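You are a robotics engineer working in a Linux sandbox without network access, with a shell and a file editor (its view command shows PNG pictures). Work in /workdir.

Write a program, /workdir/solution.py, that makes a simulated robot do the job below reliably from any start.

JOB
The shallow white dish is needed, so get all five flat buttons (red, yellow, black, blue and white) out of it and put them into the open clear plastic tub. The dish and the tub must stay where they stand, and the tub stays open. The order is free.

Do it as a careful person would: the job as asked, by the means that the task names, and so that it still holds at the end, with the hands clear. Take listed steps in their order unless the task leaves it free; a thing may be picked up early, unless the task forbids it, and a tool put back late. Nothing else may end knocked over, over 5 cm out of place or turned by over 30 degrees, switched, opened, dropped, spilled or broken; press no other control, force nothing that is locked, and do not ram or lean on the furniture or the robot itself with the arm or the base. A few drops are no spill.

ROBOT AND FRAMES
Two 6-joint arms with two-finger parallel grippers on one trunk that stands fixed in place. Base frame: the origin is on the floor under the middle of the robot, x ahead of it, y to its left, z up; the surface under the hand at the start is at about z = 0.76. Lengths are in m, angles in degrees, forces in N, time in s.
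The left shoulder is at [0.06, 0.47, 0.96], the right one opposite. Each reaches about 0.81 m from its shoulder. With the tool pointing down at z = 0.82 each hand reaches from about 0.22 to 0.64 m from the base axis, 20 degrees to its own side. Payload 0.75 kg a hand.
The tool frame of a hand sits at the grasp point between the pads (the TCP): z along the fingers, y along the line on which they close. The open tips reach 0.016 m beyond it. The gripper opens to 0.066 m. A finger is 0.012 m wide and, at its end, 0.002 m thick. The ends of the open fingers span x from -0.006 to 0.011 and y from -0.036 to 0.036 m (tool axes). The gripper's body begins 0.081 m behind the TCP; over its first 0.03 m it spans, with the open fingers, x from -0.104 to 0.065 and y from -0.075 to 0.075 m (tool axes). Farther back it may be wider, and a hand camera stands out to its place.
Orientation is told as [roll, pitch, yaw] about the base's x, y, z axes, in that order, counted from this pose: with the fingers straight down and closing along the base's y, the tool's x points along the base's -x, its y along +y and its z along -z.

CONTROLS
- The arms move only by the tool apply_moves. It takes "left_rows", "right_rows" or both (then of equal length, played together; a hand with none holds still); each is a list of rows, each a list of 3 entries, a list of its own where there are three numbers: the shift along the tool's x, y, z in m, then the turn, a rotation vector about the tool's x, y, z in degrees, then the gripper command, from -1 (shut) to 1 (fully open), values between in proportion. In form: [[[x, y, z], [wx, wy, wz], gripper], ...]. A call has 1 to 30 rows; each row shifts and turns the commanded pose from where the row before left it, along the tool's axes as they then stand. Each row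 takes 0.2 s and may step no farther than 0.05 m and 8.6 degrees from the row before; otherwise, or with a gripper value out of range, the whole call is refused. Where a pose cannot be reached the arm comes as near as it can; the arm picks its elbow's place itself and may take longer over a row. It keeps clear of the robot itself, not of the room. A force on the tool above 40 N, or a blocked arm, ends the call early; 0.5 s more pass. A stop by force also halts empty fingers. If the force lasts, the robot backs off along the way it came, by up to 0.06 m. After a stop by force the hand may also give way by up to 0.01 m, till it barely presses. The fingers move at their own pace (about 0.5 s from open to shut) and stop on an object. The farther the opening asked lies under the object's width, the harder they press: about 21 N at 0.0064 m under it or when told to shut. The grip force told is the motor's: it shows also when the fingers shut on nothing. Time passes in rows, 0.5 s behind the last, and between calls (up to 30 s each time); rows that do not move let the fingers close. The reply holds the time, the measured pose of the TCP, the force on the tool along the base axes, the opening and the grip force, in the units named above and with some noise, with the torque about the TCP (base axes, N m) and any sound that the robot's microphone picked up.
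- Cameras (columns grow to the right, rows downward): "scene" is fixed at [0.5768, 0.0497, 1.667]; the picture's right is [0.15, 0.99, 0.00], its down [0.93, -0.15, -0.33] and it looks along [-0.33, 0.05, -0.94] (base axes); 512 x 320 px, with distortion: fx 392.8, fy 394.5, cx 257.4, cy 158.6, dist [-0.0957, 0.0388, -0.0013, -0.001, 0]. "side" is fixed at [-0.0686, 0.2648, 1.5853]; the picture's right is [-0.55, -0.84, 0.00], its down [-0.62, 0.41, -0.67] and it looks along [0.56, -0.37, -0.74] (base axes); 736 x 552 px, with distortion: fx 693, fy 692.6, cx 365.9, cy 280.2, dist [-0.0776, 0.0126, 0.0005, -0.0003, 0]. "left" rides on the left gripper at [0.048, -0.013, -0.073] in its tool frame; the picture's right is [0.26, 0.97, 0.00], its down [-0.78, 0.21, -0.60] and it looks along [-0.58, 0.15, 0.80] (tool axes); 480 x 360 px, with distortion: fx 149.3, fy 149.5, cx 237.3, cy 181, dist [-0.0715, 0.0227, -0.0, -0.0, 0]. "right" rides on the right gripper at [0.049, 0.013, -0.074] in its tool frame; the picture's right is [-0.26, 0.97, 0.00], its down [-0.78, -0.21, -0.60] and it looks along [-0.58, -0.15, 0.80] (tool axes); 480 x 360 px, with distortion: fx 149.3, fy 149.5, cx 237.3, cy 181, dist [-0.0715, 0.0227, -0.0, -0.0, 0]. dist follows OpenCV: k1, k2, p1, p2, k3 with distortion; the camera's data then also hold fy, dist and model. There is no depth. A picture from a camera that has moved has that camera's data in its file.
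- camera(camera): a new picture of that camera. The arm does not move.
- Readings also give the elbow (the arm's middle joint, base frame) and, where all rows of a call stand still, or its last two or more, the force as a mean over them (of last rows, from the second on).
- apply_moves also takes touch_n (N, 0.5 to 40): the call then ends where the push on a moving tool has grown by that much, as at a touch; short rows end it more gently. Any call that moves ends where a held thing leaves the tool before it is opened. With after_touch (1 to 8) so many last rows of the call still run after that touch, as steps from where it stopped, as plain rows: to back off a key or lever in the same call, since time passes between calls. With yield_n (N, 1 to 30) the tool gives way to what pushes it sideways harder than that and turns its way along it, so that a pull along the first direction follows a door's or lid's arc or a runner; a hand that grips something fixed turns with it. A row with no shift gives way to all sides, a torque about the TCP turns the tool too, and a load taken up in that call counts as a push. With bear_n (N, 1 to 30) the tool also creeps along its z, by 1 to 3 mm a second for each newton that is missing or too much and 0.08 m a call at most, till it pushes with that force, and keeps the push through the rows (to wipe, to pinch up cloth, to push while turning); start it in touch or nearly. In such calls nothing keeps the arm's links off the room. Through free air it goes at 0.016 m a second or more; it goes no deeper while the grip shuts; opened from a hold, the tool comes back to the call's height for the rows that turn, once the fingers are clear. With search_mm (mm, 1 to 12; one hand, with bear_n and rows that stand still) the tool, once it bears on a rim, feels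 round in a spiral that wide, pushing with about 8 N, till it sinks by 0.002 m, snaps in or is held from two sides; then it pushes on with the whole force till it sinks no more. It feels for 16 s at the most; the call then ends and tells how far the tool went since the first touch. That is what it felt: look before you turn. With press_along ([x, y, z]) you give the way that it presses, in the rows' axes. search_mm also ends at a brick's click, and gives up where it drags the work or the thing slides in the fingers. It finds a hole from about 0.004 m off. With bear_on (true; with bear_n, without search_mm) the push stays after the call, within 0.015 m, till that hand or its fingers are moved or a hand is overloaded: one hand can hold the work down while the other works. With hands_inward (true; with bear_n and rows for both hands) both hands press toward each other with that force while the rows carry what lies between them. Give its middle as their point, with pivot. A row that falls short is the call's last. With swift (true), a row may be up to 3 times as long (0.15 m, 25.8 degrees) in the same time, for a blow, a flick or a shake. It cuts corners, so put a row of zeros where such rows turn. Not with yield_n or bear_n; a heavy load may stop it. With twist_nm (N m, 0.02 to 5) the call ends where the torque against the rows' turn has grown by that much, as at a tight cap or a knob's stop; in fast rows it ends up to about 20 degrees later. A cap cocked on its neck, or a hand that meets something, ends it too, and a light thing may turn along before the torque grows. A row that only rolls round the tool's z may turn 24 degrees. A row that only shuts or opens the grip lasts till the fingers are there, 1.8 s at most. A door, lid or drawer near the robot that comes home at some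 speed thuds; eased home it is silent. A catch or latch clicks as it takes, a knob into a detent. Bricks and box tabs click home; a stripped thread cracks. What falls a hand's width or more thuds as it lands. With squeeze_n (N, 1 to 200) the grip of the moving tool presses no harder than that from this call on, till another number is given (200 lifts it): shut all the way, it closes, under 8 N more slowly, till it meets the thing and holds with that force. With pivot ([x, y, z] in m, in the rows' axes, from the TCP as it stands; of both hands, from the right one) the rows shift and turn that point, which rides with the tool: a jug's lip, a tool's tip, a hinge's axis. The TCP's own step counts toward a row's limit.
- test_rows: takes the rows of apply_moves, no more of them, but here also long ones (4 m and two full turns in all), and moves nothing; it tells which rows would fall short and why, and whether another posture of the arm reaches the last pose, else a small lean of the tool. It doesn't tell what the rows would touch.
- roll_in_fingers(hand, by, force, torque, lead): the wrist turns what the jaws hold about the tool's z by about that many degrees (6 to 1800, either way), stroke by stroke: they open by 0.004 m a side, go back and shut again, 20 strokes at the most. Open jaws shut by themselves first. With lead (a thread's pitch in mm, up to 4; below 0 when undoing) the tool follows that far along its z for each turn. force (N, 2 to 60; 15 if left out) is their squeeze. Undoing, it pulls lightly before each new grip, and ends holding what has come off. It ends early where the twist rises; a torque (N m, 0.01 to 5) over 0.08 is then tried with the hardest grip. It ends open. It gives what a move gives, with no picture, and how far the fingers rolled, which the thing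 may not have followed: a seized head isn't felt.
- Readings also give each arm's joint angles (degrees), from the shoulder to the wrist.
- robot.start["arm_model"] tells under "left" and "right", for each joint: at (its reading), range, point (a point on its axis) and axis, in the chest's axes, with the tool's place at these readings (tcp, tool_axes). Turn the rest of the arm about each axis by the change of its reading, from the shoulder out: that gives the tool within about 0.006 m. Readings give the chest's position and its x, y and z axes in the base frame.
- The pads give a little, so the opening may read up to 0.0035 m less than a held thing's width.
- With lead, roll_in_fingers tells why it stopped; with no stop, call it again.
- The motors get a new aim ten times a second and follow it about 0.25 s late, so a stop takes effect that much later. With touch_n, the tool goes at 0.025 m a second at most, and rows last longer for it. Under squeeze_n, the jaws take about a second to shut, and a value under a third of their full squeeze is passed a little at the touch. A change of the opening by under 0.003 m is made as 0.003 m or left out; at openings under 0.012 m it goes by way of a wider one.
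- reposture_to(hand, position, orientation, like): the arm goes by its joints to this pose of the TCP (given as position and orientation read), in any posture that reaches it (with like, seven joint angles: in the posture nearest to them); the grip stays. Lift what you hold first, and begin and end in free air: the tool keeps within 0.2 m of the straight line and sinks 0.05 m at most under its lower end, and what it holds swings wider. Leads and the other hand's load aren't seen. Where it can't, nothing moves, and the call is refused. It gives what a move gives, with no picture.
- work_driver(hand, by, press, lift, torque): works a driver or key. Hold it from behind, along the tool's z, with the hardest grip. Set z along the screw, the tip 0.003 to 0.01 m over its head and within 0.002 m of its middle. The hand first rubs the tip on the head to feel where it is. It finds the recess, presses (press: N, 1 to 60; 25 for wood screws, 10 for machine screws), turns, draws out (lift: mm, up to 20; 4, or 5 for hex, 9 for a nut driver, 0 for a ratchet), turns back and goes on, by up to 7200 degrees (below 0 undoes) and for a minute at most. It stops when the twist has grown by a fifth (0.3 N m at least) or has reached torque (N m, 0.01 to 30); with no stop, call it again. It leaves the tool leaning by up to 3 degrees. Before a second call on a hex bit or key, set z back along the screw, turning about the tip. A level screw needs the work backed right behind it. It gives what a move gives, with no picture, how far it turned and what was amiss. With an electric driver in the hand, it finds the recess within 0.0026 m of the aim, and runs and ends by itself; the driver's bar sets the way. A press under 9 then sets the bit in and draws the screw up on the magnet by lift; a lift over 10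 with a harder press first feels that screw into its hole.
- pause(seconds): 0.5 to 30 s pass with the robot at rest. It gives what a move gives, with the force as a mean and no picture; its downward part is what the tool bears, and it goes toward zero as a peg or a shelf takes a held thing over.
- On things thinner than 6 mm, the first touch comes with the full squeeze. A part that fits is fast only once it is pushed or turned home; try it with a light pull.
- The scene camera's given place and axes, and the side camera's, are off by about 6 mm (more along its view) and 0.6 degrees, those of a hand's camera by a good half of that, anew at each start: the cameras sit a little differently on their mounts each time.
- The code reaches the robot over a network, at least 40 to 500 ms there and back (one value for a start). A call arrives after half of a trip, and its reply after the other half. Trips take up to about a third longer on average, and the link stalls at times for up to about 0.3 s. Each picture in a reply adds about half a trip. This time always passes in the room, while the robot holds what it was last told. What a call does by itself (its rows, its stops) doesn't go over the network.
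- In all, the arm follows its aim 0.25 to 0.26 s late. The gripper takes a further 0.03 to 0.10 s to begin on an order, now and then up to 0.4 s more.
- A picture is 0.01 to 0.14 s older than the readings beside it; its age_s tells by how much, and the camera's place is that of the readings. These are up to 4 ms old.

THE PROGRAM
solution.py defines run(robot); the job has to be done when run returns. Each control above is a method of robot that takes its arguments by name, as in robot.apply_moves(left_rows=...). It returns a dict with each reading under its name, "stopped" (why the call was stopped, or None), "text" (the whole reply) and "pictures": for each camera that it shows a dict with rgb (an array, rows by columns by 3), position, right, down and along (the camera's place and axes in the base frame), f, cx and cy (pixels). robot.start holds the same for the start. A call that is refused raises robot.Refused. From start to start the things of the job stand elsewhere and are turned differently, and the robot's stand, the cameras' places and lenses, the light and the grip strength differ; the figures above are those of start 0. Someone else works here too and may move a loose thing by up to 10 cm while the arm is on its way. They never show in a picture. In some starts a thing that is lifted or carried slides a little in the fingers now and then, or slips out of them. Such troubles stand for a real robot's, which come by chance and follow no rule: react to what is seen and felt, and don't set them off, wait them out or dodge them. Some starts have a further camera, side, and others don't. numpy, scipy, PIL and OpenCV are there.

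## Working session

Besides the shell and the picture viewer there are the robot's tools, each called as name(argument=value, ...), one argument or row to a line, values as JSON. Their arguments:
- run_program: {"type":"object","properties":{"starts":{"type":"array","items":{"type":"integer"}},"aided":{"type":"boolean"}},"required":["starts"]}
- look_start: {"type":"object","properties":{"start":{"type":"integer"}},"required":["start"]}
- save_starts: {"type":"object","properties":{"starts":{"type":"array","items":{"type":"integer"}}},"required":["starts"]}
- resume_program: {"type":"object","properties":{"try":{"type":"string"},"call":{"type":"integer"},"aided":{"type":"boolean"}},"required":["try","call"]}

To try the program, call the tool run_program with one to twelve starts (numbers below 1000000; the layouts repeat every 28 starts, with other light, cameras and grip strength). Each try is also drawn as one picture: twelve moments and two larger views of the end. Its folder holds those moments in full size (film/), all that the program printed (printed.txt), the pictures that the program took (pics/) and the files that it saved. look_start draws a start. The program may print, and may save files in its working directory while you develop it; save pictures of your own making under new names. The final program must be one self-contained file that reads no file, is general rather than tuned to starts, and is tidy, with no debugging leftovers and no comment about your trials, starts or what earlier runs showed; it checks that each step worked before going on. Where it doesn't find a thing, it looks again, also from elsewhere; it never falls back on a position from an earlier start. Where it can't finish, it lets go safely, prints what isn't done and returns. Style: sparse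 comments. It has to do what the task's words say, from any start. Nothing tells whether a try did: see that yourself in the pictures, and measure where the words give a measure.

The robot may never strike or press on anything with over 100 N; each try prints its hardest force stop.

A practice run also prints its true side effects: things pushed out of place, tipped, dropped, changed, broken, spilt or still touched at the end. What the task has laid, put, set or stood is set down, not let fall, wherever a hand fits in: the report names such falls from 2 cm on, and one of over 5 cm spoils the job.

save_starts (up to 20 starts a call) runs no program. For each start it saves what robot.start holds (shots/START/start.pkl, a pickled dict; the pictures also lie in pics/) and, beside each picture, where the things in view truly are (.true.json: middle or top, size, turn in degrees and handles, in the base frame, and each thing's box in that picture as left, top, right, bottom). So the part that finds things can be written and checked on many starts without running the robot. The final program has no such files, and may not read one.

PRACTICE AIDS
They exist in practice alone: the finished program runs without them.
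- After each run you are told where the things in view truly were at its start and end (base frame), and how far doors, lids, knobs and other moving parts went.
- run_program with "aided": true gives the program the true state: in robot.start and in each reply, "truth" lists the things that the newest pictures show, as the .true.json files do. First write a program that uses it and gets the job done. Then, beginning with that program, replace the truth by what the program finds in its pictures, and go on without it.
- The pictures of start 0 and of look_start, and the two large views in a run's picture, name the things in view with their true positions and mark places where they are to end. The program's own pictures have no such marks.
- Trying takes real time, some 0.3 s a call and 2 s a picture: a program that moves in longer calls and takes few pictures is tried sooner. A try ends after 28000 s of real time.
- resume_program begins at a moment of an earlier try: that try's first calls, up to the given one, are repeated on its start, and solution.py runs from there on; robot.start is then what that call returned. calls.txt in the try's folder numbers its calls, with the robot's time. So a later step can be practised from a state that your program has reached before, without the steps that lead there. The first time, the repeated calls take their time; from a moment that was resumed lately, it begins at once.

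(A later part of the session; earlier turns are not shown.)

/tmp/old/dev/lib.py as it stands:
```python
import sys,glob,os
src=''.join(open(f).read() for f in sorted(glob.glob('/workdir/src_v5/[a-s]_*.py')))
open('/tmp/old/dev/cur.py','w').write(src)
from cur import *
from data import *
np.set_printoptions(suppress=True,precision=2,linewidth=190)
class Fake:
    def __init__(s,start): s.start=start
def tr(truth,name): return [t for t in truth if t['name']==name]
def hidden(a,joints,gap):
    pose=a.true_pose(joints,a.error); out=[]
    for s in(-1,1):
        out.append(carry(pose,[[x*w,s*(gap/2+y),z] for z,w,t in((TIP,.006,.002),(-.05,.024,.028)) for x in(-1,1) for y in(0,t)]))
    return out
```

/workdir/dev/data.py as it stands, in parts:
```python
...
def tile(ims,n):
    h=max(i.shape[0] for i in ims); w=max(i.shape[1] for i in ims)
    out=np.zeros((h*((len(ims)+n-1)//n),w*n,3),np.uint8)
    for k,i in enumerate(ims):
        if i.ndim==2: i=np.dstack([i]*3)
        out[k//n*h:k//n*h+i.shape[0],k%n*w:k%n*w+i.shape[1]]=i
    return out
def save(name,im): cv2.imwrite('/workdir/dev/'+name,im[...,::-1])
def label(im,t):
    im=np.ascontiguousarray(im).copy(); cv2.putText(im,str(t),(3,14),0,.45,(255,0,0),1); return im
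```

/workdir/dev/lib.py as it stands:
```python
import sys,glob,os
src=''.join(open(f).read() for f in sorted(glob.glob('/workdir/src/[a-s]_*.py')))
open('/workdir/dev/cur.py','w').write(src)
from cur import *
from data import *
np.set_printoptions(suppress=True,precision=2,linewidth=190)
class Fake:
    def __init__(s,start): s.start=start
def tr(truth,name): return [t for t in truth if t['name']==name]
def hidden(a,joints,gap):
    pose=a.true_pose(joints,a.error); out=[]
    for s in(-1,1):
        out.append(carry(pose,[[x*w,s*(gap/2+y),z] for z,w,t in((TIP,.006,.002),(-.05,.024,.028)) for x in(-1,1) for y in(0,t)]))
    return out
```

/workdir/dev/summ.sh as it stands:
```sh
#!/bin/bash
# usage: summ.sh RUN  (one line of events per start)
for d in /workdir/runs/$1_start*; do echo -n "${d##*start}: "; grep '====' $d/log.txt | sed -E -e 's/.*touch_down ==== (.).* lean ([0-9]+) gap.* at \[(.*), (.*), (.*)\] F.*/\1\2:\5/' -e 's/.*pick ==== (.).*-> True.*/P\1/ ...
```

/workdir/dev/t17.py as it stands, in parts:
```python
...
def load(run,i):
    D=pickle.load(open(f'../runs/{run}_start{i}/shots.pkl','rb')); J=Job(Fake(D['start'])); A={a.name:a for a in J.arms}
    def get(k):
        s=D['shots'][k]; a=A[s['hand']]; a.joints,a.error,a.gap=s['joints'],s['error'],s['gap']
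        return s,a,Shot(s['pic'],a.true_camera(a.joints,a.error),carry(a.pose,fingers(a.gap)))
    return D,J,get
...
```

run_program(
  starts=[9,162,86,215,216,217,218,219,220,221,222,223],
  aided=true,
)

```text
start 9: the program ran to its end; ended at 540 s after 319 calls; force stops 0; side effects: none; picture: runs/051_start9/film.png
truly, at the start (base frame, m): button middle [0.43, 0.027, 0.766], turned -90.0 degrees; plastic tub middle [0.442, -0.102, 0.818], turned -52.0 degrees; button middle [0.408, 0.043, 0.766], turned -90.0 degrees; button middle [0.452, 0.043, 0.766], turned -90.0 degrees; button middle [0.416, 0.069, 0.766], turned -90.0 degrees; button middle [0.444, 0.069, 0.766], turned -90.0 degrees; button dish middle [0.43, 0.05, 0.772], turned -90.0 degrees
truly, at the end (base frame, m): button middle [0.458, -0.092, 0.773], turned 129.0 degrees; plastic tub middle [0.442, -0.102, 0.818], turned -52.0 degrees; button middle [0.455, -0.093, 0.769], turned 168.0 degrees; button middle [0.458, -0.087, 0.776], turned -162.0 degrees; button middle [0.453, -0.098, 0.766], turned 135.0 degrees; button middle [0.455, -0.09, 0.78], turned 96.0 degrees; wrist strap middle [0.576, -0.43, 0.762]; sewing thread middle [0.585, -0.268, 0.76]; charging cable plug middle [0.625, -0.448, 0.763], turned -54.0 degrees; button dish middle [0.431, 0.043, 0.772], turned -91.0 degrees
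All buttons are in the tub.

start 162: the program ran to its end; ended at 767 s after 378 calls; force stops 0; side effects: none; picture: runs/051_start162/film.png
truly, at the start (base frame, m): button middle [0.38, 0.127, 0.766], turned -90.0 degrees; plastic tub middle [0.356, -0.131, 0.818], turned 60.0 degrees; button middle [0.358, 0.143, 0.766], turned -90.0 degrees; button middle [0.402, 0.143, 0.766], turned -90.0 degrees; button middle [0.366, 0.169, 0.766], turned -90.0 degrees; button middle [0.394, 0.169, 0.766], turned -90.0 degrees; button dish middle [0.38, 0.15, 0.772], turned -90.0 degrees; threaded needle middle [0.491, -0.003, 0.76], turned -9.0 degrees; sewing thread middle [0.535, -0.168, 0.76]
truly, at the end (base frame, m): button middle [0.378, -0.137, 0.77], turned 13.0 degrees; plastic tub middle [0.356, -0.131, 0.818], turned 60.0 degrees; button middle [0.398, -0.13, 0.766], turned -143.0 degrees; button middle [0.362, -0.138, 0.769], turned 74.0 degrees; button middle [0.367, -0.136, 0.766], turned -144.0 degrees; button middle [0.34, -0.141, 0.766], turned -2.0 degrees; wrist strap middle [0.526, -0.33, 0.762]; button dish middle [0.388, 0.144, 0.772], turned -90.0 degrees; charging cable plug middle [0.575, -0.348, 0.763], turned -54.0 degrees; power bank middle [0.611, -0.415, 0.772], turned -101.0 degrees; sewing thread middle [0.535, -0.168, 0.76]
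Move cut short: stopped in row 5 (left hand): the held thing left the tool.
Move cut short: stopped in row 6 (right hand): the held thing left the tool.
Move cut short: stopped in row 10 (right hand): the held thing left the tool.
Move cut short: stopped in row 7 (right hand): the held thing left the tool.
Move cut short: stopped in row 9 (right hand): the held thing left the tool.
All buttons are in the tub.

start 86: the program ran to its end; ended at 477 s after 303 calls; force stops 0; side effects: none; picture: runs/051_start86/film.png
truly, at the start (base frame, m): button middle [0.38, 0.077, 0.766], turned -90.0 degrees; plastic tub middle [0.368, -0.209, 0.818], turned 32.0 degrees; button middle [0.358, 0.093, 0.766], turned -90.0 degrees; button middle [0.402, 0.093, 0.766], turned -90.0 degrees; button middle [0.366, 0.119, 0.766], turned -90.0 degrees; button middle [0.394, 0.119, 0.766], turned -90.0 degrees; button dish middle [0.38, 0.1, 0.772], turned -90.0 degrees; sewing thread middle [0.535, -0.218, 0.76]
truly, at the end (base frame, m): button middle [0.359, -0.195, 0.777], turned -41.0 degrees; plastic tub middle [0.368, -0.208, 0.818], turned 32.0 degrees; button middle [0.368, -0.193, 0.769], turned -97.0 degrees; button middle [0.359, -0.194, 0.773], turned -104.0 degrees; button middle [0.361, -0.194, 0.766], turned -141.0 degrees; button middle [0.343, -0.189, 0.768], turned -9.0 degrees; wrist strap middle [0.526, -0.38, 0.762]; charging cable plug middle [0.575, -0.398, 0.763], turned -54.0 degrees; button dish middle [0.374, 0.098, 0.772], turned -90.0 degrees; sewing thread middle [0.535, -0.218, 0.76]; power bank middle [0.611, -0.465, 0.772], turned -101.0 degrees
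All buttons are in the tub.

start 215: the program ran to its end; ended at 510 s after 340 calls; force stops 0; side effects: none; picture: runs/051_start215/film.png
truly, at the start (base frame, m): button middle [0.48, 0.177, 0.766], turned -90.0 degrees; plastic tub middle [0.454, -0.102, 0.818], turned -57.0 degrees; button middle [0.458, 0.193, 0.766], turned -90.0 degrees; button middle [0.502, 0.193, 0.766], turned -90.0 degrees; button middle [0.466, 0.219, 0.766], turned -90.0 degrees; button middle [0.494, 0.219, 0.766], turned -90.0 degrees; button dish middle [0.48, 0.2, 0.772], turned -90.0 degrees
truly, at the end (base frame, m): button middle [0.467, -0.094, 0.769], turned -86.0 degrees; plastic tub middle [0.454, -0.102, 0.818], turned -57.0 degrees; button middle [0.47, -0.092, 0.766], turned 176.0 degrees; button middle [0.467, -0.093, 0.773], turned -155.0 degrees; button middle [0.455, -0.124, 0.766], turned 144.0 degrees; button middle [0.465, -0.089, 0.777], turned 102.0 degrees; button dish middle [0.484, 0.191, 0.772], turned -90.0 degrees; wrist strap middle [0.626, -0.28, 0.762]
All buttons are in the tub.

start 216: the program ran to its end; ended at 241 s after 143 calls; force stops 1, the hardest at 40 N; side effects: none; picture: runs/051_start216/film.png
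truly, at the start (base frame, m): button middle [0.43, 0.077, 0.766], turned -90.0 degrees; plastic tub middle [0.378, -0.061, 0.818], turned 165.0 degrees; button middle [0.408, 0.093, 0.766], turned -90.0 degrees; button middle [0.452, 0.093, 0.766], turned -90.0 degrees; button middle [0.416, 0.119, 0.766], turned -90.0 degrees; button middle [0.444, 0.119, 0.766], turned -90.0 degrees; button dish middle [0.43, 0.1, 0.772], turned -90.0 degrees
truly, at the end (base frame, m): button middle [0.362, -0.058, 0.766], turned 90.0 degrees; plastic tub middle [0.379, -0.063, 0.818], turned 165.0 degrees; button middle [0.377, -0.059, 0.772], turned 51.0 degrees; button middle [0.372, -0.079, 0.766], turned 123.0 degrees; button middle [0.388, -0.065, 0.766], turned -178.0 degrees; button middle [0.363, -0.051, 0.769], turned 41.0 degrees; wrist strap middle [0.576, -0.38, 0.762]; button dish middle [0.439, 0.102, 0.772], turned -90.0 degrees; charging cable plug middle [0.625, -0.398, 0.763], turned -54.0 degrees; sewing thread middle [0.585, -0.218, 0.76]; power bank middle [0.661, -0.465, 0.772], turned -101.0 degrees
Move cut short: stopped in row 4 (left hand): the force on the tool passed its limit at 40 N (the readings are from after the stop).
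All buttons are in the tub.

start 217: the program ran to its end; ended at 275 s after 144 calls; force stops 0; side effects: none; picture: runs/051_start217/film.png
truly, at the start (base frame, m): button middle [0.43, 0.027, 0.766], turned -90.0 degrees; plastic tub middle [0.364, -0.105, 0.818], turned 152.0 degrees; button middle [0.408, 0.043, 0.766], turned -90.0 degrees; button middle [0.452, 0.043, 0.766], turned -90.0 degrees; button middle [0.416, 0.069, 0.766], turned -90.0 degrees; button middle [0.444, 0.069, 0.766], turned -90.0 degrees; button dish middle [0.43, 0.05, 0.772], turned -90.0 degrees; threaded needle middle [0.54, -0.103, 0.76], turned -9.0 degrees; sewing thread middle [0.585, -0.268, 0.76]
truly, at the end (base frame, m): button middle [0.362, -0.093, 0.766], turned -43.0 degrees; plastic tub middle [0.364, -0.105, 0.818], turned 152.0 degrees; button middle [0.34, -0.092, 0.766], turned 69.0 degrees; button middle [0.359, -0.118, 0.773], turned 61.0 degrees; button middle [0.355, -0.114, 0.766], turned 32.0 degrees; button middle [0.355, -0.113, 0.769], turned -11.0 degrees; wrist strap middle [0.576, -0.43, 0.762]; sewing thread middle [0.585, -0.268, 0.76]; charging cable plug middle [0.625, -0.448, 0.763], turned -54.0 degrees
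All buttons are in the tub.

start 218: the program ran to its end; ended at 313 s after 184 calls; force stops 0; side effects: none; picture: runs/051_start218/film.png
truly, at the start (base frame, m): button middle [0.38, 0.127, 0.766], turned -90.0 degrees; plastic tub middle [0.356, -0.131, 0.818], turned 60.0 degrees; button middle [0.358, 0.143, 0.766], turned -90.0 degrees; button middle [0.402, 0.143, 0.766], turned -90.0 degrees; button middle [0.366, 0.169, 0.766], turned -90.0 degrees; button middle [0.394, 0.169, 0.766], turned -90.0 degrees; button dish middle [0.38, 0.15, 0.772], turned -90.0 degrees; sewing thread middle [0.535, -0.168, 0.76]
truly, at the end (base frame, m): button middle [0.295, -0.104, 0.772], turned 83.0 degrees; plastic tub middle [0.292, -0.111, 0.818], turned 60.0 degrees; button middle [0.279, -0.097, 0.766], turned 150.0 degrees; button middle [0.284, -0.081, 0.768], turned -8.0 degrees; button middle [0.305, -0.117, 0.766], turned -19.0 degrees; button middle [0.298, -0.107, 0.769], turned 58.0 degrees; wrist strap middle [0.526, -0.33, 0.762]; button dish middle [0.382, 0.155, 0.772], turned -90.0 degrees; charging cable plug middle [0.575, -0.348, 0.763], turned -54.0 degrees; power bank middle [0.611, -0.415, 0.772], turned -101.0 degrees; sewing thread middle [0.535, -0.168, 0.76]
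All buttons are in the tub.

start 219: the program ran to its end; ended at 496 s after 307 calls; force stops 0; side effects: none; picture: runs/051_start219/film.png
truly, at the start (base frame, m): button middle [0.38, 0.077, 0.766], turned -90.0 degrees; plastic tub middle [0.371, -0.105, 0.818], turned -119.0 degrees; button middle [0.358, 0.093, 0.766], turned -90.0 degrees; button middle [0.402, 0.093, 0.766], turned -90.0 degrees; button middle [0.366, 0.119, 0.766], turned -90.0 degrees; button middle [0.394, 0.119, 0.766], turned -90.0 degrees; button dish middle [0.38, 0.1, 0.772], turned -90.0 degrees; threaded needle middle [0.491, -0.053, 0.76], turned -9.0 degrees; sewing thread middle [0.535, -0.218, 0.76]
truly, at the end (base frame, m): button middle [0.387, -0.109, 0.773], turned 22.0 degrees; plastic tub middle [0.371, -0.105, 0.818], turned -119.0 degrees; button middle [0.387, -0.108, 0.766], turned 89.0 degrees; button middle [0.382, -0.111, 0.776], turned 126.0 degrees; button middle [0.384, -0.107, 0.769], turned 163.0 degrees; button middle [0.381, -0.11, 0.78], turned -157.0 degrees; wrist strap middle [0.526, -0.38, 0.762]; charging cable plug middle [0.575, -0.398, 0.763], turned -54.0 degrees; button dish middle [0.373, 0.094, 0.772], turned -92.0 degrees; sewing thread middle [0.535, -0.218, 0.76]; power bank middle [0.611, -0.465, 0.772], turned -101.0 degrees
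All buttons are in the tub.

start 220: the program ran to its end; ended at 318 s after 160 calls; force stops 0; side effects: none; picture: runs/051_start220/film.png
truly, at the start (base frame, m): button middle [0.43, 0.127, 0.766], turned -90.0 degrees; plastic tub middle [0.37, -0.055, 0.818], turned -130.0 degrees; button middle [0.408, 0.143, 0.766], turned -90.0 degrees; button middle [0.452, 0.143, 0.766], turned -90.0 degrees; button middle [0.416, 0.169, 0.766], turned -90.0 degrees; button middle [0.444, 0.169, 0.766], turned -90.0 degrees; button dish middle [0.43, 0.15, 0.772], turned -90.0 degrees; sewing thread middle [0.585, -0.168, 0.76]
truly, at the end (base frame, m): button middle [0.379, -0.052, 0.777], turned 50.0 degrees; plastic tub middle [0.37, -0.055, 0.818], turned -130.0 degrees; button middle [0.376, -0.051, 0.769], turned -34.0 degrees; button middle [0.378, -0.051, 0.773], turned -53.0 degrees; button middle [0.374, -0.052, 0.766], turned -78.0 degrees; button middle [0.375, -0.049, 0.78], turned 0.0 degrees; button dish middle [0.428, 0.157, 0.772], turned -90.0 degrees; wrist strap middle [0.576, -0.33, 0.762]; charging cable plug middle [0.625, -0.348, 0.763], turned -54.0 degrees; power bank middle [0.661, -0.415, 0.772], turned -101.0 degrees
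All buttons are in the tub.

start 221: the program ran to its end; ended at 453 s after 309 calls; force stops 0; side effects: none; picture: runs/051_start221/film.png
truly, at the start (base frame, m): button middle [0.43, 0.127, 0.766], turned -90.0 degrees; plastic tub middle [0.443, -0.145, 0.818], turned -41.0 degrees; button middle [0.408, 0.143, 0.766], turned -90.0 degrees; button middle [0.452, 0.143, 0.766], turned -90.0 degrees; button middle [0.416, 0.169, 0.766], turned -90.0 degrees; button middle [0.444, 0.169, 0.766], turned -90.0 degrees; button dish middle [0.43, 0.15, 0.772], turned -90.0 degrees; threaded needle middle [0.541, -0.003, 0.76], turned -9.0 degrees
truly, at the end (base frame, m): button middle [0.453, -0.133, 0.766], turned -166.0 degrees; plastic tub middle [0.444, -0.143, 0.818], turned -41.0 degrees; button middle [0.453, -0.128, 0.769], turned 130.0 degrees; button middle [0.455, -0.13, 0.773], turned -131.0 degrees; button middle [0.452, -0.133, 0.777], turned -137.0 degrees; button middle [0.454, -0.134, 0.78], turned -37.0 degrees; button dish middle [0.432, 0.152, 0.772], turned -90.0 degrees; wrist strap middle [0.576, -0.33, 0.762]; charging cable plug middle [0.625, -0.348, 0.763], turned -54.0 degrees; power bank middle [0.661, -0.415, 0.772], turned -101.0 degrees; sewing thread middle [0.585, -0.168, 0.76]
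All buttons are in the tub.

start 222: the program ran to its end; ended at 281 s after 141 calls; force stops 0; side effects: none; picture: runs/051_start222/film.png
truly, at the start (base frame, m): button middle [0.38, 0.077, 0.766], turned -90.0 degrees; plastic tub middle [0.344, -0.097, 0.818], turned -10.0 degrees; button middle [0.358, 0.093, 0.766], turned -90.0 degrees; button middle [0.402, 0.093, 0.766], turned -90.0 degrees; button middle [0.366, 0.119, 0.766], turned -90.0 degrees; button middle [0.394, 0.119, 0.766], turned -90.0 degrees; button dish middle [0.38, 0.1, 0.772], turned -90.0 degrees; threaded needle middle [0.491, -0.053, 0.76], turned -9.0 degrees; sewing thread middle [0.535, -0.218, 0.76]
truly, at the end (base frame, m): button middle [0.359, -0.106, 0.769], turned 93.0 degrees; plastic tub middle [0.345, -0.098, 0.818], turned -10.0 degrees; button middle [0.358, -0.096, 0.766], turned 55.0 degrees; button middle [0.355, -0.095, 0.773], turned 24.0 degrees; button middle [0.34, -0.074, 0.766], turned 11.0 degrees; button middle [0.342, -0.081, 0.769], turned -12.0 degrees; wrist strap middle [0.526, -0.38, 0.762]; charging cable plug middle [0.575, -0.398, 0.763], turned -54.0 degrees; button dish middle [0.385, 0.101, 0.772], turned -89.0 degrees; sewing thread middle [0.535, -0.218, 0.76]; power bank middle [0.611, -0.465, 0.772], turned -101.0 degrees
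All buttons are in the tub.

start 223: the program ran to its end; ended at 439 s after 307 calls; force stops 0; side effects: none; picture: runs/051_start223/film.png
truly, at the start (base frame, m): button middle [0.43, 0.027, 0.766], turned -90.0 degrees; plastic tub middle [0.453, -0.173, 0.818], turned 12.0 degrees; button middle [0.408, 0.043, 0.766], turned -90.0 degrees; button middle [0.452, 0.043, 0.766], turned -90.0 degrees; button middle [0.416, 0.069, 0.766], turned -90.0 degrees; button middle [0.444, 0.069, 0.766], turned -90.0 degrees; button dish middle [0.43, 0.05, 0.772], turned -90.0 degrees
truly, at the end (base frame, m): button middle [0.448, -0.16, 0.78], turned -24.0 degrees; plastic tub middle [0.452, -0.173, 0.818], turned 12.0 degrees; button middle [0.448, -0.161, 0.766], turned -41.0 degrees; button middle [0.448, -0.161, 0.777], turned -114.0 degrees; button middle [0.449, -0.16, 0.769], turned -84.0 degrees; button middle [0.448, -0.161, 0.773], turned -20.0 degrees; wrist strap middle [0.576, -0.43, 0.762]; sewing thread middle [0.585, -0.268, 0.76]; charging cable plug middle [0.625, -0.448, 0.763], turned -54.0 degrees
All buttons are in the tub.
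```

```bash
cd /workdir; dev/summ.sh 051; grep -B7 -A4 'force on the tool' runs/051_start216/log.txt | grep -v 'calibrate' | cut -c1-200; grep -B12 'left the tool' runs/051_start162/log.txt | grep -E 'grip|left the tool|touch_down' | cut -c1-170; grep -B4 -A1 'TRUE plastic' runs/051_start218/log.txt | tail -7 | cut -c1-150
```

```text
162: tub(356,-131) dish(380,150) search cl T0:-0.4 Pl F0:3.0 SLIP dish(384,145) S cr T0:-1.7 Pr D T0:0.1 Pl T0:1.2 S T0:0.1 SLIP MISSr-red T0:0.5 Pr SLIP D search T10:-0.7 Pr D T0:-0.3 Pl T0:1.2 dish(386,144) S T0:0.3 Pr SLIP D T0:-0.2 Pl T0:1.4 S DISMISS-black MISSr-black search T5:0.1 Pr SLIP D search T25:0.2 Pr D T0:0.0 Pl T0:1.4 dish(388,144) S T0:0.1 Pr D 
215: tub(454,-102) dish(480,200) search cl T0:-0.7 Pl T0:-1.0 dish(484,194) S cr MISSr-blue T25:5.1 MISSr-blue T0:-0.6 Pl T0:-0.7 S T0:-2.8 Pr D T0:-0.5 Pl T0:-0.9 dish(486,192) S T0:0.3 Pr D T0:-0.5 Pl T0:-0.6 S T0:0.2 Pr D T0:-0.3 Pl T0:-0.7 dish(484,191) S T0:-0.2 Pr D T30:0.8 Pr D 
216: tub(378,-61) dish(430,100) search cl T0:2.2 Pl D T0:0.1 Pl dish(433,103) D T0:0.2 Pl dish(435,101) D T0:0.1 Pl dish(439,101) STOP tub(379,-63) D T5:0.0 Pl D 
217: tub(364,-105) dish(430,50) search cl T0:0.9 Pl dish(433,45) D T0:0.5 Pl D T0:0.4 Pl dish(434,50) D T0:0.3 Pl D T5:-0.2 Pl D 
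218: tub(356,-131) dish(380,150) search cl T0:2.2 Pl T0:1.5 dish(377,154) S tub(292,-111) cr T15:3.7 Pr D T0:0.6 Pl D T0:0.1 Pl dish(380,154) D T0:0.5 Pl D T0:0.1 Pl dish(382,155) D 
219: tub(371,-105) dish(380,100) search cl T0:1.1 Pl T0:-0.9 dish(374,97) S cr MISSr-red T25:6.8 HELD Pr D T0:0.2 Pl T0:-1.1 S T0:1.8 Pr D T0:-0.3 Pl T0:-1.0 dish(372,96) S T0:0.5 Pr D T0:0.2 Pl T0:-0.8 S T0:0.7 Pr D T0:0.1 Pl T0:-0.9 dish(373,94) S T0:0.4 Pr D 
220: tub(370,-55) dish(430,150) search cl T0:1.8 Pl dish(426,155) D T0:0.3 Pl dish(427,157) D MISSl-white T0:0.5 Pl D T0:0.3 Pl D T0:0.2 Pl D 
221: tub(443,-145) dish(430,150) search cl T0:3.5 Pl T0:1.2 S cr T0:-0.1 Pr D T0:0.5 Pl T0:1.2 S MISSr-red T0:-0.1 Pr D T0:0.2 Pl T0:1.0 S T0:-0.2 Pr D T0:-0.1 Pl T0:1.1 dish(432,152) S T0:-0.2 Pr tub(444,-143) D T0:-0.0 Pl T0:0.9 S T0:0.0 Pr D 
222: tub(344,-97) dish(380,100) search cl T0:1.9 Pl D T10:0.6 Pl D T0:0.0 Pl D T0:-0.0 Pl dish(384,100) D T0:0.2 Pl D 
223: tub(453,-173) dish(430,50) search cl T0:0.8 Pl T0:0.3 dish(437,51) S cr T0:0.9 Pr D T0:0.4 Pl T0:0.1 S T0:-0.0 Pr D T0:0.2 Pl T0:-0.3 dish(439,50) S T0:0.1 Pr D T10:-0.1 Pl T0:0.7 dish(439,48) S T0:-0.1 Pr D T5:0.1 HELD Pl T0:0.9 dish(441,48) S T0:-0.2 Pr D 
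86: tub(368,-209) dish(380,100) search cl T0:-2.2 Pl T0:-1.1 dish(381,98) S cr T0:-1.8 Pr D T0:0.6 Pl T0:-1.3 dish(377,98) S T0:0.2 Pr D T0:-0.2 Pl T0:-1.1 S T0:-0.4 Pr D T0:0.1 Pl T0:-1.0 dish(377,96) S T0:-0.2 Pr NODELIVER NODELIVER D HELD F0:2.2 HELD MISSl-yellow T15:0.4 Pr dish(374,98) D 
9: tub(442,-102) dish(430,50) search cl T0:4.3 Pl T0:-0.1 dish(431,48) S cr T0:0.8 Pr D DISMISS-white MISSl-white search T10:0.7 Pl T0:0.0 S T0:0.1 Pr D T15:0.1 Pl T0:0.7 S T0:-0.1 Pr D T10:0.3 Pl T0:0.6 dish(429,45) S T0:0.1 Pr D T0:0.4 Pl T0:-0.2 dish(431,43) S T0:0.2 Pr D 
[176 c107] pick ==== left ('blue',) -> True tub [371.3, -58.9] 0.61 1.000 done ['black', 'white', 'yellow'] lying ['red'] holds True
[182 c108] move l to [363.6, -56.8, 927.0] yaw 165 lean 17 err [-0.5, -0.2, 1.4] rot [0.2, -0.1, -0.0] gap 20.6 F [-11.2, 18.7, -1.7]  
[182 c109] ==== TRUE button dish [439.0, 101.0, 772.0] -89.0 0
[182 c109] shot 22
[182 c109] check_tub from the hand [374.1, -57.0] 0.63 0.982 
[185 c110] move l to [366.3, -55.0, 808.8] yaw 166 lean 7 err [-0.1, -0.5, 0.8] rot [-0.1, 0.2, 0.2] gap 20.6 F [-9.2, 14.6, 1.9]  
[187 c111] grip l gap 30.7 at [366.5, -56.6, 809.6] 0.1 F [-17.4, 29.5, 1.5] 
[188 c112] move l to [366.5, -56.6, 927.0] yaw 166 lean 7 err [1.1, -0.3, -105.6] rot [-0.5, -0.5, -0.0] gap 30.7 F [-18.8, 30.4, 0.3] ==== FAIL stopped in row 4 (left hand): the force on the tool pas
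[188 c113] ==== TRUE plastic tub [379.0, -63.0, 818.0] 165.0 0
[188 c113] shot 23
[188 c113] look 
[196 c115] move l to [280.0, 400.0, 1000.0] yaw 0 lean 0 err [-0.5, -1.1, -5.6] rot [-1.4, -0.3, 0.0] gap 30.7 F [12.9, -4.2, 1.9]  
[82 c40] touch_down ==== False lean 0 gap 20 at [0.4, -1.4, 3.0] F [-2.1, 2.7, 7.8]
[84 c41] move l to [246.0, 8.0, 825.0] yaw -166 lean 1 err [-1.8, 2.8, -2.6] rot [0.3, 0.4, 0.0] gap 0.0 F [0.0, -0.4, 0.1] ==== FAIL stopped in row 5 (left hand): the he
[267 c133] touch_down ==== True lean 0 gap 25 at [-0.6, -0.0, 0.1] F [3.8, 8.9, 9.7]
[269 c134] grip r gap 20.4 at [242.7, 10.2, 776.0] 21.3 F [2.8, 4.3, 8.7] 
[272 c135] move r to [242.7, 10.2, 825.0] yaw 165 lean 0 err [-3.0, -3.7, -6.2] rot [-0.8, 0.4, -0.2] gap 0.0 F [1.2, 2.2, 0.2] ==== FAIL stopped in row 6 (right hand): t
[311 c154] touch_down ==== True lean 0 gap 23 at [1.0, 0.7, 0.5] F [-1.2, -5.0, 7.1]
[313 c155] grip r gap 20.4 at [237.9, 3.1, 776.4] 20.9 F [3.0, 5.7, 7.4] 
[319 c157] move r to [370.4, -140.0, 927.0] yaw -30 lean 0 err [-103.8, 108.4, -1.4] rot [0.1, 0.6, 166.9] gap 0.0 F [-2.1, -4.5, -1.2] ==== FAIL stopped in row 10 (right
[468 c232] touch_down ==== True lean 0 gap 25 at [1.1, 0.4, 0.3] F [1.1, 5.3, 8.5]
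[469 c233] grip r gap 20.7 at [246.1, 12.7, 776.3] 21.2 F [-6.4, -16.0, 5.3] 
[483 c237] move r to [370.4, -139.8, 801.0] yaw -30 lean 0 err [-2.2, 1.0, 49.7] rot [-0.1, 0.2, -0.0] gap 0.0 F [-5.1, -4.9, -1.1] ==== FAIL stopped in row 7 (right hand
[597 c291] touch_down ==== True lean 5 gap 23 at [0.2, -1.2, 0.1] F [1.0, 2.9, 9.0]
[599 c292] grip r gap 20.4 at [246.0, 10.2, 776.5] 20.8 F [-5.0, -10.1, 6.0] 
[605 c294] move r to [370.5, -139.8, 927.0] yaw -30 lean 0 err [-27.2, 31.9, 0.1] rot [-0.2, 1.7, 9.6] gap 0.0 F [-4.7, -6.8, -3.2] ==== FAIL stopped in row 9 (right hand
--
[71 c42] set_down ==== left (array([0.248, 0.014]),) -> None tub [354.0, -131.5] 0.83 0.996 done [] lying ['black', 'blue', 'red', 'white', 'yellow'] 
[78 c43] move l to [280.0, 400.0, 1000.0] yaw 0 lean 0 err [-2.0, -0.1, 0.7] rot [-0.6, -0.3, -0.2] gap 30.2 F [8.4, -3.4, 0.0]  
[78 c44] survey True dish [371.2, 155.7] tub [354.0, -131.4] 0.83 cpu 15 wall 197
[85 c45] move r to [249.5, 15.8, 927.0] yaw 69 lean 0 err [-3.7, 0.4, 1.5] rot [-0.4, -1.0, 0.1] gap 30.0 F [-7.7, -21.6, -1.8]  
[85 c46] ==== TRUE plastic tub [292.0, -111.0, 818.0] 60.0 0
[85 c46] shot 8
```

```bash
cd /workdir; for s in 215 219; do echo "== $s"; awk '/calibrate r/{f=1} f{print}' runs/051_start$s/log.txt | grep -vE 'shot|check_tub|play 1' | head -44 | cut -c1-165; done
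```

```text
== 215
[93 c58] calibrate r n3 j [-0.0, 0.2, 0.1, -2.7, -0.1, -3.0] s [0.0, 0.0, -1.5, 1.6, -0.8, -0.6] [-0.4, 0.1, -0.1] rms 0.26
[95 c59] move r to [450.0, -105.3, 927.0] yaw 43 lean 0 err [1.0, 1.8, -3.3] rot [0.5, 0.1, -0.1] gap 30.0 F [-0.3, 0.9, -1.0]  
[95 c60] look 
[98 c61] move r to [280.0, -400.0, 1000.0] yaw 0 lean 0 err [-1.6, -1.0, -0.1] rot [0.5, -0.1, 0.2] gap 30.0 F [9.6, 4.0, 1.6]  
[98 c62] survey True dish [476.2, 193.9] tub [449.9, -105.1] 0.77 cpu 18 wall 218
[98 c62] calibrate r n3 j [-0.0, 0.2, 0.1, -2.7, -0.1, -3.0] s [-8.2, 6.6, -1.5, 1.6, -0.8, -0.6] [-0.4, 0.1, -0.1] rms 0.26
[98 c62] calibrate ==== right ('blue', np.float64(0.0)) -> True tub [449.9, -105.1] 0.77 0.998 done [] lying ['black', 'blue', 'red', 'white', 'yellow'] holds False
[103 c63] move r to [347.1, 19.8, 927.0] yaw 38 lean 0 err [-0.9, -0.5, 9.0] rot [4.5, -3.5, -0.4] gap 34.0 F [-11.6, -20.7, -2.9]  
[103 c64] calibrate r n4 j [-0.0, 0.2, 0.1, -2.2, -0.9, -3.1] s [-9.4, 2.6, -1.5, 1.5, -0.9, -0.6] [-0.4, 0.0, -0.1] rms 0.26
[103 c64] look blue[343.5, 20.2]0.96
[106 c65] move r to [344.9, 21.2, 821.7] yaw 38 lean 5 err [0.7, 3.3, 1.0] rot [0.3, 0.1, -0.2] gap 34.0 F [2.1, 3.7, 4.9]  
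[106 c66] look blue[368.2, -25.8]0.95
[106 c66] pick ==== right ('blue',) -> False tub [449.9, -105.1] 0.77 0.998 done [] lying ['black', 'blue', 'red', 'white', 'yellow'] holds False
[110 c67] move r to [280.0, -400.0, 1000.0] yaw 0 lean 0 err [-3.7, 0.3, -6.4] rot [0.3, 1.3, 0.4] gap 34.0 F [11.0, 4.4, 2.3]  
[110 c68] survey True dish [476.2, 193.9] tub [450.0, -105.2] 0.78 cpu 20 wall 239
[118 c69] move r to [364.8, -21.4, 927.0] yaw 128 lean 20 err [0.7, 3.4, -0.1] rot [4.6, -4.0, 0.1] gap 34.0 F [-11.8, -21.5, -2.6]  
[118 c70] look blue[379.2, -51.0]0.97
[124 c71] move r to [376.5, -48.7, 927.0] yaw -45 lean 25 err [-1.5, -1.1, -7.2] rot [-0.9, 0.4, -0.1] gap 34.0 F [13.2, 24.5, -0.5]  
[126 c72] move r to [376.5, -48.7, 823.1] yaw -45 lean 25 err [0.6, 3.4, 2.7] rot [0.6, -0.0, 0.0] gap 34.0 F [2.2, 5.0, 5.1]  
[126 c73] calibrate r n5 j [0.0, 0.3, 0.2, -3.5, -0.5, -2.4] s [-11.1, 8.5, -1.8, 2.6, -0.7, -1.1] [-0.3, -0.1, -0.1] rms 0.30
[126 c73] look blue[383.5, -51.3]0.93
[128 c75] move r to [382.3, -50.1, 791.1] yaw -45 lean 25 err [-2.0, 0.9, 0.4] rot [-0.1, -0.3, 0.3] gap 34.0 F [0.5, 4.9, 4.5]  
[128 c76] calibrate r n6 j [0.0, 0.2, 0.1, -3.6, -0.8, -1.7] s [-13.3, 7.7, -1.3, 3.2, -0.7, -2.5] [-0.5, -0.1, -0.0] rms 0.35
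[128 c76] look blue[383.6, -49.9]0.91
[130 c77] move r to [382.3, -48.7, 787.1] yaw -45 lean 25 err [-0.4, -2.3, -0.2] rot [-0.1, 0.4, 0.0] gap 34.0 F [-10.0, -17.8, 2.9]  
[131 c78] move r to [382.3, -48.7, 787.1] yaw -45 lean 25 err [2.0, 0.1, 1.1] rot [-0.0, -0.1, -0.4] gap 34.0 F [-10.7, -18.7, 3.0]  
[132 c79] move r to [382.3, -48.7, 787.1] yaw -45 lean 25 err [0.1, -1.5, -5.5] rot [-0.0, 0.1, 0.3] gap 34.0 F [12.9, 20.5, -6.8]  
[133 c80] move r to [382.4, -50.2, 782.6] yaw -45 lean 25 err [-1.0, -1.6, -0.3] rot [-0.5, 0.2, -0.2] gap 34.0 F [3.8, 5.9, -6.4]  
[136 c84] touch_down ==== True lean 25 gap 34 at [-2.2, -2.4, 5.1] F [6.7, 9.8, -6.3]
[138 c85] grip r gap 0.0 at [379.6, -50.4, 783.0] 20.6 F [7.7, 12.6, -6.3] 
[139 c86] grip r gap 34.0 at [379.6, -50.2, 783.5] 0.0 F [5.3, 7.9, -4.8] 
[140 c87] move r to [379.6, -50.2, 825.0] yaw -45 lean 25 err [-1.0, -1.4, -2.6] rot [-0.3, 0.2, -0.0] gap 34.0 F [2.0, 2.9, -8.3]  
[140 c87] pick ==== right ('blue',) -> False tub [450.0, -105.2] 0.78 0.999 done [] lying ['black', 'blue', 'red', 'white', 'yellow'] holds False
[144 c88] move r to [280.0, -400.0, 1000.0] yaw 0 lean 0 err [-1.2, -1.6, -1.3] rot [0.8, 0.0, -0.3] gap 34.0 F [11.0, 3.9, 1.4]  
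[144 c89] survey True dish [476.2, 193.9] tub [450.0, -105.2] 0.77 cpu 26 wall 297
[150 c90] move l to [460.5, 185.3, 927.0] yaw -15 lean 0 err [-1.4, -0.8, 0.5] rot [0.7, 0.0, 0.2] gap 34.3 F [-17.4, 12.7, -5.0]  
[150 c91] look white[489.3, 211.9]0.60 yellow[476.6, 172.5]0.96 red[455.0, 186.9]0.96 black[498.0, 188.0]0.98
[153 c92] move l to [460.3, 185.5, 825.0] yaw -15 lean 0 err [1.8, 1.6, 2.1] rot [-0.3, 0.0, -0.2] gap 34.3 F [4.1, -3.1, 5.4]  
[153 c93] calibrate l n28 j [0.0, 0.0, 0.1, 0.9, -0.2, -2.4] s [-5.4, -0.0, 0.8, 2.4, 0.9, -0.9] [0.3, -0.1, 0.1] rms 0.31
[153 c93] look white[490.0, 211.2]0.50 yellow[476.3, 171.5]0.87 black[498.2, 187.4]0.93 red[455.7, 186.9]0.97
[156 c95] move l to [458.2, 186.3, 793.0] yaw -15 lean 0 err [-0.2, -0.6, 2.0] rot [-0.2, -0.1, 0.3] gap 34.3 F [4.6, -2.3, 4.2]  
[156 c96] calibrate l n30 j [0.0, 0.1, 0.1, 0.9, -0.1, -2.4] s [-5.2, -0.1, 0.9, 2.3, 0.9, -0.6] [0.3, -0.1, 0.1] rms 0.32
[156 c96] look yellow[476.8, 172.0]0.85 black[498.2, 187.7]0.91 red[456.5, 187.0]0.95
[158 c97] move l to [458.9, 186.3, 789.0] yaw -15 lean 0 err [-0.5, -0.9, 0.7] rot [-0.2, -0.1, -0.1] gap 34.3 F [-5.6, 2.9, 4.3]  
== 219
[93 c54] calibrate r n3 j [-0.0, 0.1, 0.0, -1.5, -0.3, -0.4] s [-0.0, -0.0, -0.4, -0.1, -1.5, -1.0] [-0.2, -0.0, 0.0] rms 0.21
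[96 c55] move r to [382.7, -102.8, 927.0] yaw 49 lean 0 err [-2.6, 0.4, 1.7] rot [-0.1, 0.4, 0.2] gap 30.0 F [15.1, 18.1, 1.0]  
[96 c56] look 
[99 c57] move r to [280.0, -400.0, 1000.0] yaw 0 lean 0 err [1.5, -0.7, 2.4] rot [0.8, -0.2, -0.0] gap 30.0 F [10.1, 3.8, 1.7]  
[99 c58] survey True dish [384.6, 97.6] tub [382.6, -102.9] 0.75 cpu 20 wall 222
[99 c58] calibrate r n3 j [-0.0, 0.1, 0.0, -1.5, -0.3, -0.4] s [8.8, 4.7, -0.4, -0.1, -1.5, -1.0] [-0.2, -0.0, 0.0] rms 0.21
[99 c58] calibrate ==== right ('red', np.float64(0.0)) -> True tub [382.6, -102.9] 0.75 0.980 done [] lying ['black', 'blue', 'red', 'white', 'yellow'] holds False
[104 c59] move r to [271.2, 44.1, 927.0] yaw 68 lean 0 err [-5.4, 1.7, 1.6] rot [-0.2, -0.9, -0.2] gap 34.0 F [-10.1, -26.6, -5.2]  
[104 c60] calibrate r n4 j [0.0, 0.0, 0.0, -2.3, 0.1, -0.0] s [7.1, 8.4, -0.1, 0.3, -1.5, -1.4] [-0.2, 0.0, 0.0] rms 0.24
[104 c60] look red[272.1, 41.4]0.98
[107 c61] move r to [273.1, 43.7, 821.0] yaw 68 lean 0 err [1.8, 0.2, -0.2] rot [-0.1, -0.0, -0.1] gap 34.0 F [2.7, 7.7, 4.5]  
[107 c62] look red[323.0, 9.9]0.91
[107 c62] pick ==== right ('red',) -> False tub [382.6, -102.9] 0.75 0.980 done [] lying ['black', 'blue', 'red', 'white', 'yellow'] holds False
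[111 c63] move r to [280.0, -400.0, 1000.0] yaw 0 lean 0 err [-2.4, 0.5, -5.0] rot [0.9, 0.1, 0.5] gap 34.0 F [11.5, 5.1, 2.3]  
[111 c64] survey True dish [384.6, 97.6] tub [382.7, -102.8] 0.73 cpu 22 wall 245
[120 c65] move r to [320.2, 14.7, 927.0] yaw 120 lean 20 err [-0.2, 2.1, 4.8] rot [7.2, -4.7, -0.5] gap 34.0 F [-5.6, -15.2, -1.0]  
[120 c66] calibrate r n5 j [0.0, -0.2, -0.1, 0.7, -3.1, -1.0] s [6.1, -12.2, 1.2, 1.8, -1.5, -5.0] [-0.5, 0.0, -0.0] rms 0.37
[120 c66] look red[317.9, 7.8]0.98
[123 c67] move r to [315.0, 11.6, 825.0] yaw 128 lean 15 err [-1.4, 0.9, -1.8] rot [-0.2, 0.1, -0.0] gap 34.0 F [-12.5, -26.5, 1.4]  
[124 c68] move r to [315.0, 11.6, 821.4] yaw 128 lean 15 err [0.1, 0.9, 0.1] rot [0.0, 0.1, -0.0] gap 34.0 F [7.4, 20.1, 0.1]  
[124 c69] calibrate r n6 j [-0.0, -0.4, -0.2, -0.9, -3.1, -0.5] s [-0.4, -8.7, 2.3, 2.3, -0.9, -7.5] [-0.3, 0.3, 0.0] rms 1.53
[124 c69] look red[322.7, 4.2]0.96
[126 c71] move r to [319.3, 8.5, 789.2] yaw 128 lean 20 err [0.1, -3.1, -4.4] rot [-0.3, 0.0, -0.0] gap 34.0 F [-11.3, -29.5, 4.6]  
[126 c72] calibrate r n7 j [-0.0, -0.4, -0.1, -1.6, -1.5, 0.2] s [2.9, -0.5, 2.0, 3.0, -0.6, -9.5] [-0.2, 0.3, 0.0] rms 0.93
[126 c72] look red[326.5, 3.5]0.89
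[128 c73] move r to [322.7, 8.4, 785.0] yaw 128 lean 25 err [0.6, 0.2, 1.1] rot [-0.2, 0.0, -0.1] gap 34.0 F [-10.6, -30.5, 2.4]  
[130 c74] move r to [323.3, 8.7, 780.5] yaw 127 lean 25 err [-0.5, -0.2, 2.4] rot [-0.1, -0.2, -0.3] gap 33.5 F [-8.0, -19.7, 8.6]  
[133 c78] touch_down ==== True lean 25 gap 35 at [1.4, 1.6, 6.8] F [6.7, 21.7, 11.0]
[134 c79] grip r gap 20.5 at [323.1, 10.2, 782.7] 33.0 F [-6.6, -11.4, 7.1] 
[136 c80] move r to [323.1, 10.2, 825.0] yaw 127 lean 25 err [-0.5, -2.0, -12.3] rot [-1.0, 0.5, 0.4] gap 20.5 F [-1.6, -4.6, -7.7] ==== FAIL 
[136 c80] calibrate r n7 j [-0.0, -0.0, -0.0, -1.6, -1.0, -0.6] s [5.5, 1.8, -0.4, 0.9, -0.1, -10.0] [0.0, 0.4, -0.0] rms 1.37
[136 c80] pick ==== right ('red',) -> True tub [382.7, -102.8] 0.73 0.981 done [] lying ['black', 'blue', 'white', 'yellow'] holds True
[143 c81] move r to [396.7, -110.6, 927.0] yaw -29 lean 0 err [-0.7, -1.0, -7.4] rot [0.2, 0.5, 0.1] gap 20.5 F [14.9, 16.7, 0.1]  
[146 c83] move r to [396.4, -112.1, 801.0] yaw -28 lean 0 err [0.5, 3.0, 4.6] rot [0.5, -0.6, 0.3] gap 20.5 F [5.7, 6.2, 7.4]  
[148 c84] grip r gap 30.5 at [396.8, -109.0, 805.4] 0.1 F [0.2, 0.8, 6.8] 
[150 c85] move r to [396.8, -109.0, 927.0] yaw -28 lean 1 err [-1.5, -3.4, -3.8] rot [-0.5, 0.4, 0.1] gap 30.5 F [-1.4, -1.0, -8.0]  
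[150 c86] look 
[150 c86] deliver ==== right () -> None tub [382.0, -104.5] 0.86 1.029 done ['red'] lying ['black', 'blue', 'white', 'yellow'] holds False
[153 c87] move r to [280.0, -400.0, 1000.0] yaw 0 lean 0 err [-1.1, 1.7, 2.6] rot [0.7, -0.5, -0.4] gap 30.5 F [11.4, 5.4, 2.7]  
[153 c88] survey True dish [384.6, 97.6] tub [382.5, -102.7] 0.72 cpu 30 wall 334
[160 c89] move l to [373.2, 116.0, 927.0] yaw -30 lean 0 err [-0.0, -0.7, -1.4] rot [0.8, -0.3, -0.2] gap 30.2 F [-10.8, 15.2, -3.2]  
[160 c90] look white[398.1, 116.8]0.71 yellow[386.1, 76.1]0.97 blue[370.7, 117.5]0.99 black[407.3, 91.1]0.99
[162 c91] move l to [372.9, 116.2, 825.0] yaw -30 lean 0 err [-1.1, -1.9, 1.4] rot [-0.2, -0.4, -0.2] gap 30.2 F [2.4, -3.9, 5.3]  
[162 c92] calibrate l n29 j [0.0, -0.0, -0.0, 0.3, 1.1, -0.6] s [13.0, 1.2, 1.5, 1.8, 1.1, -1.2] [-0.3, 0.0, -0.0] rms 0.36
```

```bash
cd /workdir; awk '/deliver ====.*holds True/{f=1} f{print}' runs/051_start86/log.txt | grep -vE 'shot|play 1|calibrate' | head -40 | cut -c1-190; grep -B5 -m1 'deliver ====.*holds True' runs/051_start86/log.txt | cut -c1-190
```

```text
[379 c245] deliver ==== right () -> None tub [379.9, -207.1] 0.86 1.018 done ['blue', 'red', 'white'] lying ['yellow'] holds True
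[382 c246] move r to [280.0, -400.0, 1000.0] yaw 0 lean 0 err [-0.5, -0.7, 0.7] rot [0.4, -0.1, -0.0] gap 20.4 F [10.1, 4.5, 2.5]  
[382 c247] survey True dish [393.4, 100.3] tub [381.2, -206.4] 0.88 cpu 66 wall 842
[388 c248] move r to [372.8, -192.8, 927.0] yaw 122 lean 0 err [-0.1, 1.9, -1.9] rot [-0.5, -0.4, -0.3] gap 20.4 F [-10.6, -10.7, -1.6]  
[388 c249] check_tub from the hand [383.3, -213.7] 0.79 0.965 
[391 c250] move r to [396.9, -205.2, 927.0] yaw 32 lean 0 err [-1.4, -0.8, 0.9] rot [0.3, 0.6, 0.6] gap 20.4 F [-5.8, -4.9, -0.2]  
[391 c251] check_tub from the hand [380.2, -207.1] 0.79 1.020 
[395 c252] move r to [371.7, -193.5, 927.0] yaw 122 lean 0 err [2.5, 0.8, 0.3] rot [-0.0, -0.5, -0.4] gap 20.4 F [11.9, 9.5, -1.1]  
[395 c253] check_tub from the hand [383.1, -213.8] 0.87 0.962 
[399 c254] move r to [396.6, -205.3, 927.0] yaw 32 lean 0 err [-1.9, 1.7, 0.3] rot [-0.0, 0.2, 0.1] gap 20.4 F [-12.8, -8.8, -2.5]  
[399 c255] check_tub from the hand [380.0, -207.1] 0.84 1.018 
[399 c255] deliver ==== right () -> None tub [380.0, -207.1] 0.84 1.018 done ['blue', 'red', 'white'] lying ['yellow'] holds True
[401 c256] move r to [280.0, -400.0, 1000.0] yaw 0 lean 0 err [0.9, -3.5, -0.7] rot [0.2, -0.1, -0.1] gap 20.4 F [9.8, 5.8, 2.6]  
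[401 c257] survey True dish [393.5, 100.2] tub [381.2, -206.4] 0.89 cpu 68 wall 892
[407 c258] move r to [372.8, -192.8, 927.0] yaw 122 lean 0 err [-3.7, 2.1, -0.4] rot [-0.4, -0.1, -0.2] gap 20.4 F [-10.5, -10.6, -1.7]  
[407 c259] check_tub from the hand [380.5, -207.6] 0.77 1.016 
[410 c260] move r to [372.8, -192.8, 801.0] yaw 122 lean 0 err [-0.6, 1.7, 3.6] rot [0.2, -0.3, 0.3] gap 20.4 F [3.5, 1.8, 10.3]  
[412 c261] grip r gap 30.5 at [372.1, -190.9, 804.4] 0.0 F [5.2, 3.7, 13.5] 
[414 c262] move r to [372.1, -190.9, 927.0] yaw 122 lean 0 err [-0.9, 0.8, -3.4] rot [-0.1, 0.6, 0.2] gap 30.5 F [-2.9, 0.5, -8.9]  
[414 c263] look 
[414 c263] deliver ==== right () -> None tub [380.4, -207.4] 0.87 1.014 done ['black', 'blue', 'red', 'white'] lying ['yellow'] holds False
[419 c264] move r to [280.0, -400.0, 1000.0] yaw 0 lean 0 err [0.1, -1.7, -1.7] rot [0.2, -0.2, -0.1] gap 30.5 F [10.4, 5.8, 2.5]  
[419 c265] survey True dish [393.5, 100.3] tub [381.3, -206.2] 0.88 cpu 70 wall 930
[424 c266] move l to [397.0, 74.6, 927.0] yaw -75 lean 0 err [0.1, -4.0, -5.6] rot [0.6, -0.4, 0.2] gap 33.6 F [-14.9, 18.3, -2.8]  
[424 c267] look yellow[395.5, 79.4]0.97
[427 c268] move l to [396.2, 77.0, 825.0] yaw -75 lean 0 err [-1.2, 0.6, -0.7] rot [0.3, 0.1, -0.1] gap 33.6 F [1.3, -3.0, 5.9]  
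[427 c269] look yellow[395.4, 79.1]0.96
[427 c270] check_tub past the arm [381.3, -206.2] 0.89 0.993 
[430 c271] move l to [396.1, 76.7, 793.0] yaw -75 lean 0 err [1.7, -0.6, 0.1] rot [0.0, -0.2, 0.1] gap 33.6 F [2.4, -3.6, 5.8]  
[430 c272] look yellow[395.3, 79.6]0.94
[432 c273] move l to [395.9, 77.2, 789.0] yaw -75 lean 0 err [1.4, -2.7, 0.2] rot [-0.4, 0.0, 0.2] gap 33.6 F [-1.4, 2.8, 5.8]  
[433 c274] move l to [395.9, 77.2, 789.0] yaw -75 lean 0 err [-2.7, 4.1, -6.8] rot [0.6, 0.2, -0.2] gap 33.6 F [11.4, -14.4, -4.6] ==== FAIL 
[433 c274] touch_down ==== False lean 0 gap 34 at [-2.7, 4.1, 2.2] F [11.4, -14.4, -4.6]
[435 c275] move l to [393.2, 81.3, 825.0] yaw -75 lean 1 err [-4.7, 4.9, -11.0] rot [0.8, 0.7, -0.0] gap 33.6 F [-0.4, 0.9, -8.2] ==== FAIL 
[435 c275] pick ==== left ('yellow',) -> False tub [381.3, -206.2] 0.88 0.993 done ['black', 'blue', 'red', 'white'] lying ['yellow'] holds False
[438 c276] move l to [280.0, 400.0, 1000.0] yaw 0 lean 0 err [-2.3, -0.6, -9.5] rot [-0.1, 0.9, -0.1] gap 33.6 F [12.7, -5.4, 2.2]  
[438 c277] survey True dish [393.5, 100.3] tub [381.3, -206.2] 0.88 cpu 75 wall 965
[444 c278] move r to [395.3, 78.7, 927.0] yaw 75 lean 20 err [-6.6, 0.7, 3.2] rot [4.1, -2.8, 0.2] gap 34.4 F [-13.6, -22.6, -1.3]  
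[444 c279] look yellow[389.4, 75.6]0.97
[446 c280] move r to [389.4, 75.6, 826.7] yaw 75 lean 15 err [0.5, 0.6, 3.6] rot [0.3, -0.1, -0.6] gap 34.4 F [-15.6, -26.2, 0.7]  
[375 c243] shot 45
[375 c243] check_tub from the hand [383.0, -213.8] 0.87 0.964 
[379 c244] move r to [396.6, -205.3, 927.0] yaw 32 lean 0 err [-0.7, 0.5, -1.1] rot [-0.2, 0.3, 0.1] gap 20.4 F [-5.0, -3.7, 2.2]  
[379 c245] shot 46
[379 c245] check_tub from the hand [379.9, -207.1] 0.86 1.018 
[379 c245] deliver ==== right () -> None tub [379.9, -207.1] 0.86 1.018 done ['blue', 'red', 'white'] lying ['yellow'] holds True
```

```bash
cd /workdir/dev; cat > t49.py <<'EOF'
from t17 import *
ims=[]
for i,ns in((219,(60,62,66,69,72)),(215,(64,66,70,73,76))):
    D,J,get=load('051',i)
    for k,s in enumerate(D['shots']):
        if s['n'] in ns:
            print(i,s['n'],[(np.round(np.array(t['centre'])*1000).tolist(),t['tilt']) for t in s['truth'] if t['name']=='button' and t['centre'][1]<.06])
            ims.append(label(cv2.resize(s['pic']['rgb'][20:260,90:390],None,fx=.85,fy=.85),(i,s['n'])))
save('v.png',tile(ims,5))
EOF
python t49.py
```

```text
219 60 [([260.0, 37.0, 762.0], 0)]
219 62 [([317.0, 1.0, 762.0], 0)]
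219 66 [([317.0, 1.0, 762.0], 0)]
219 69 [([317.0, 1.0, 762.0], 0)]
219 72 [([317.0, 1.0, 762.0], 0)]
215 64 [([348.0, 22.0, 762.0], 0)]
215 66 [([374.0, -26.0, 762.0], 0)]
215 70 [([386.0, -49.0, 762.0], 0)]
215 73 [([386.0, -49.0, 762.0], 0)]
215 76 [([386.0, -49.0, 762.0], 0)]
```

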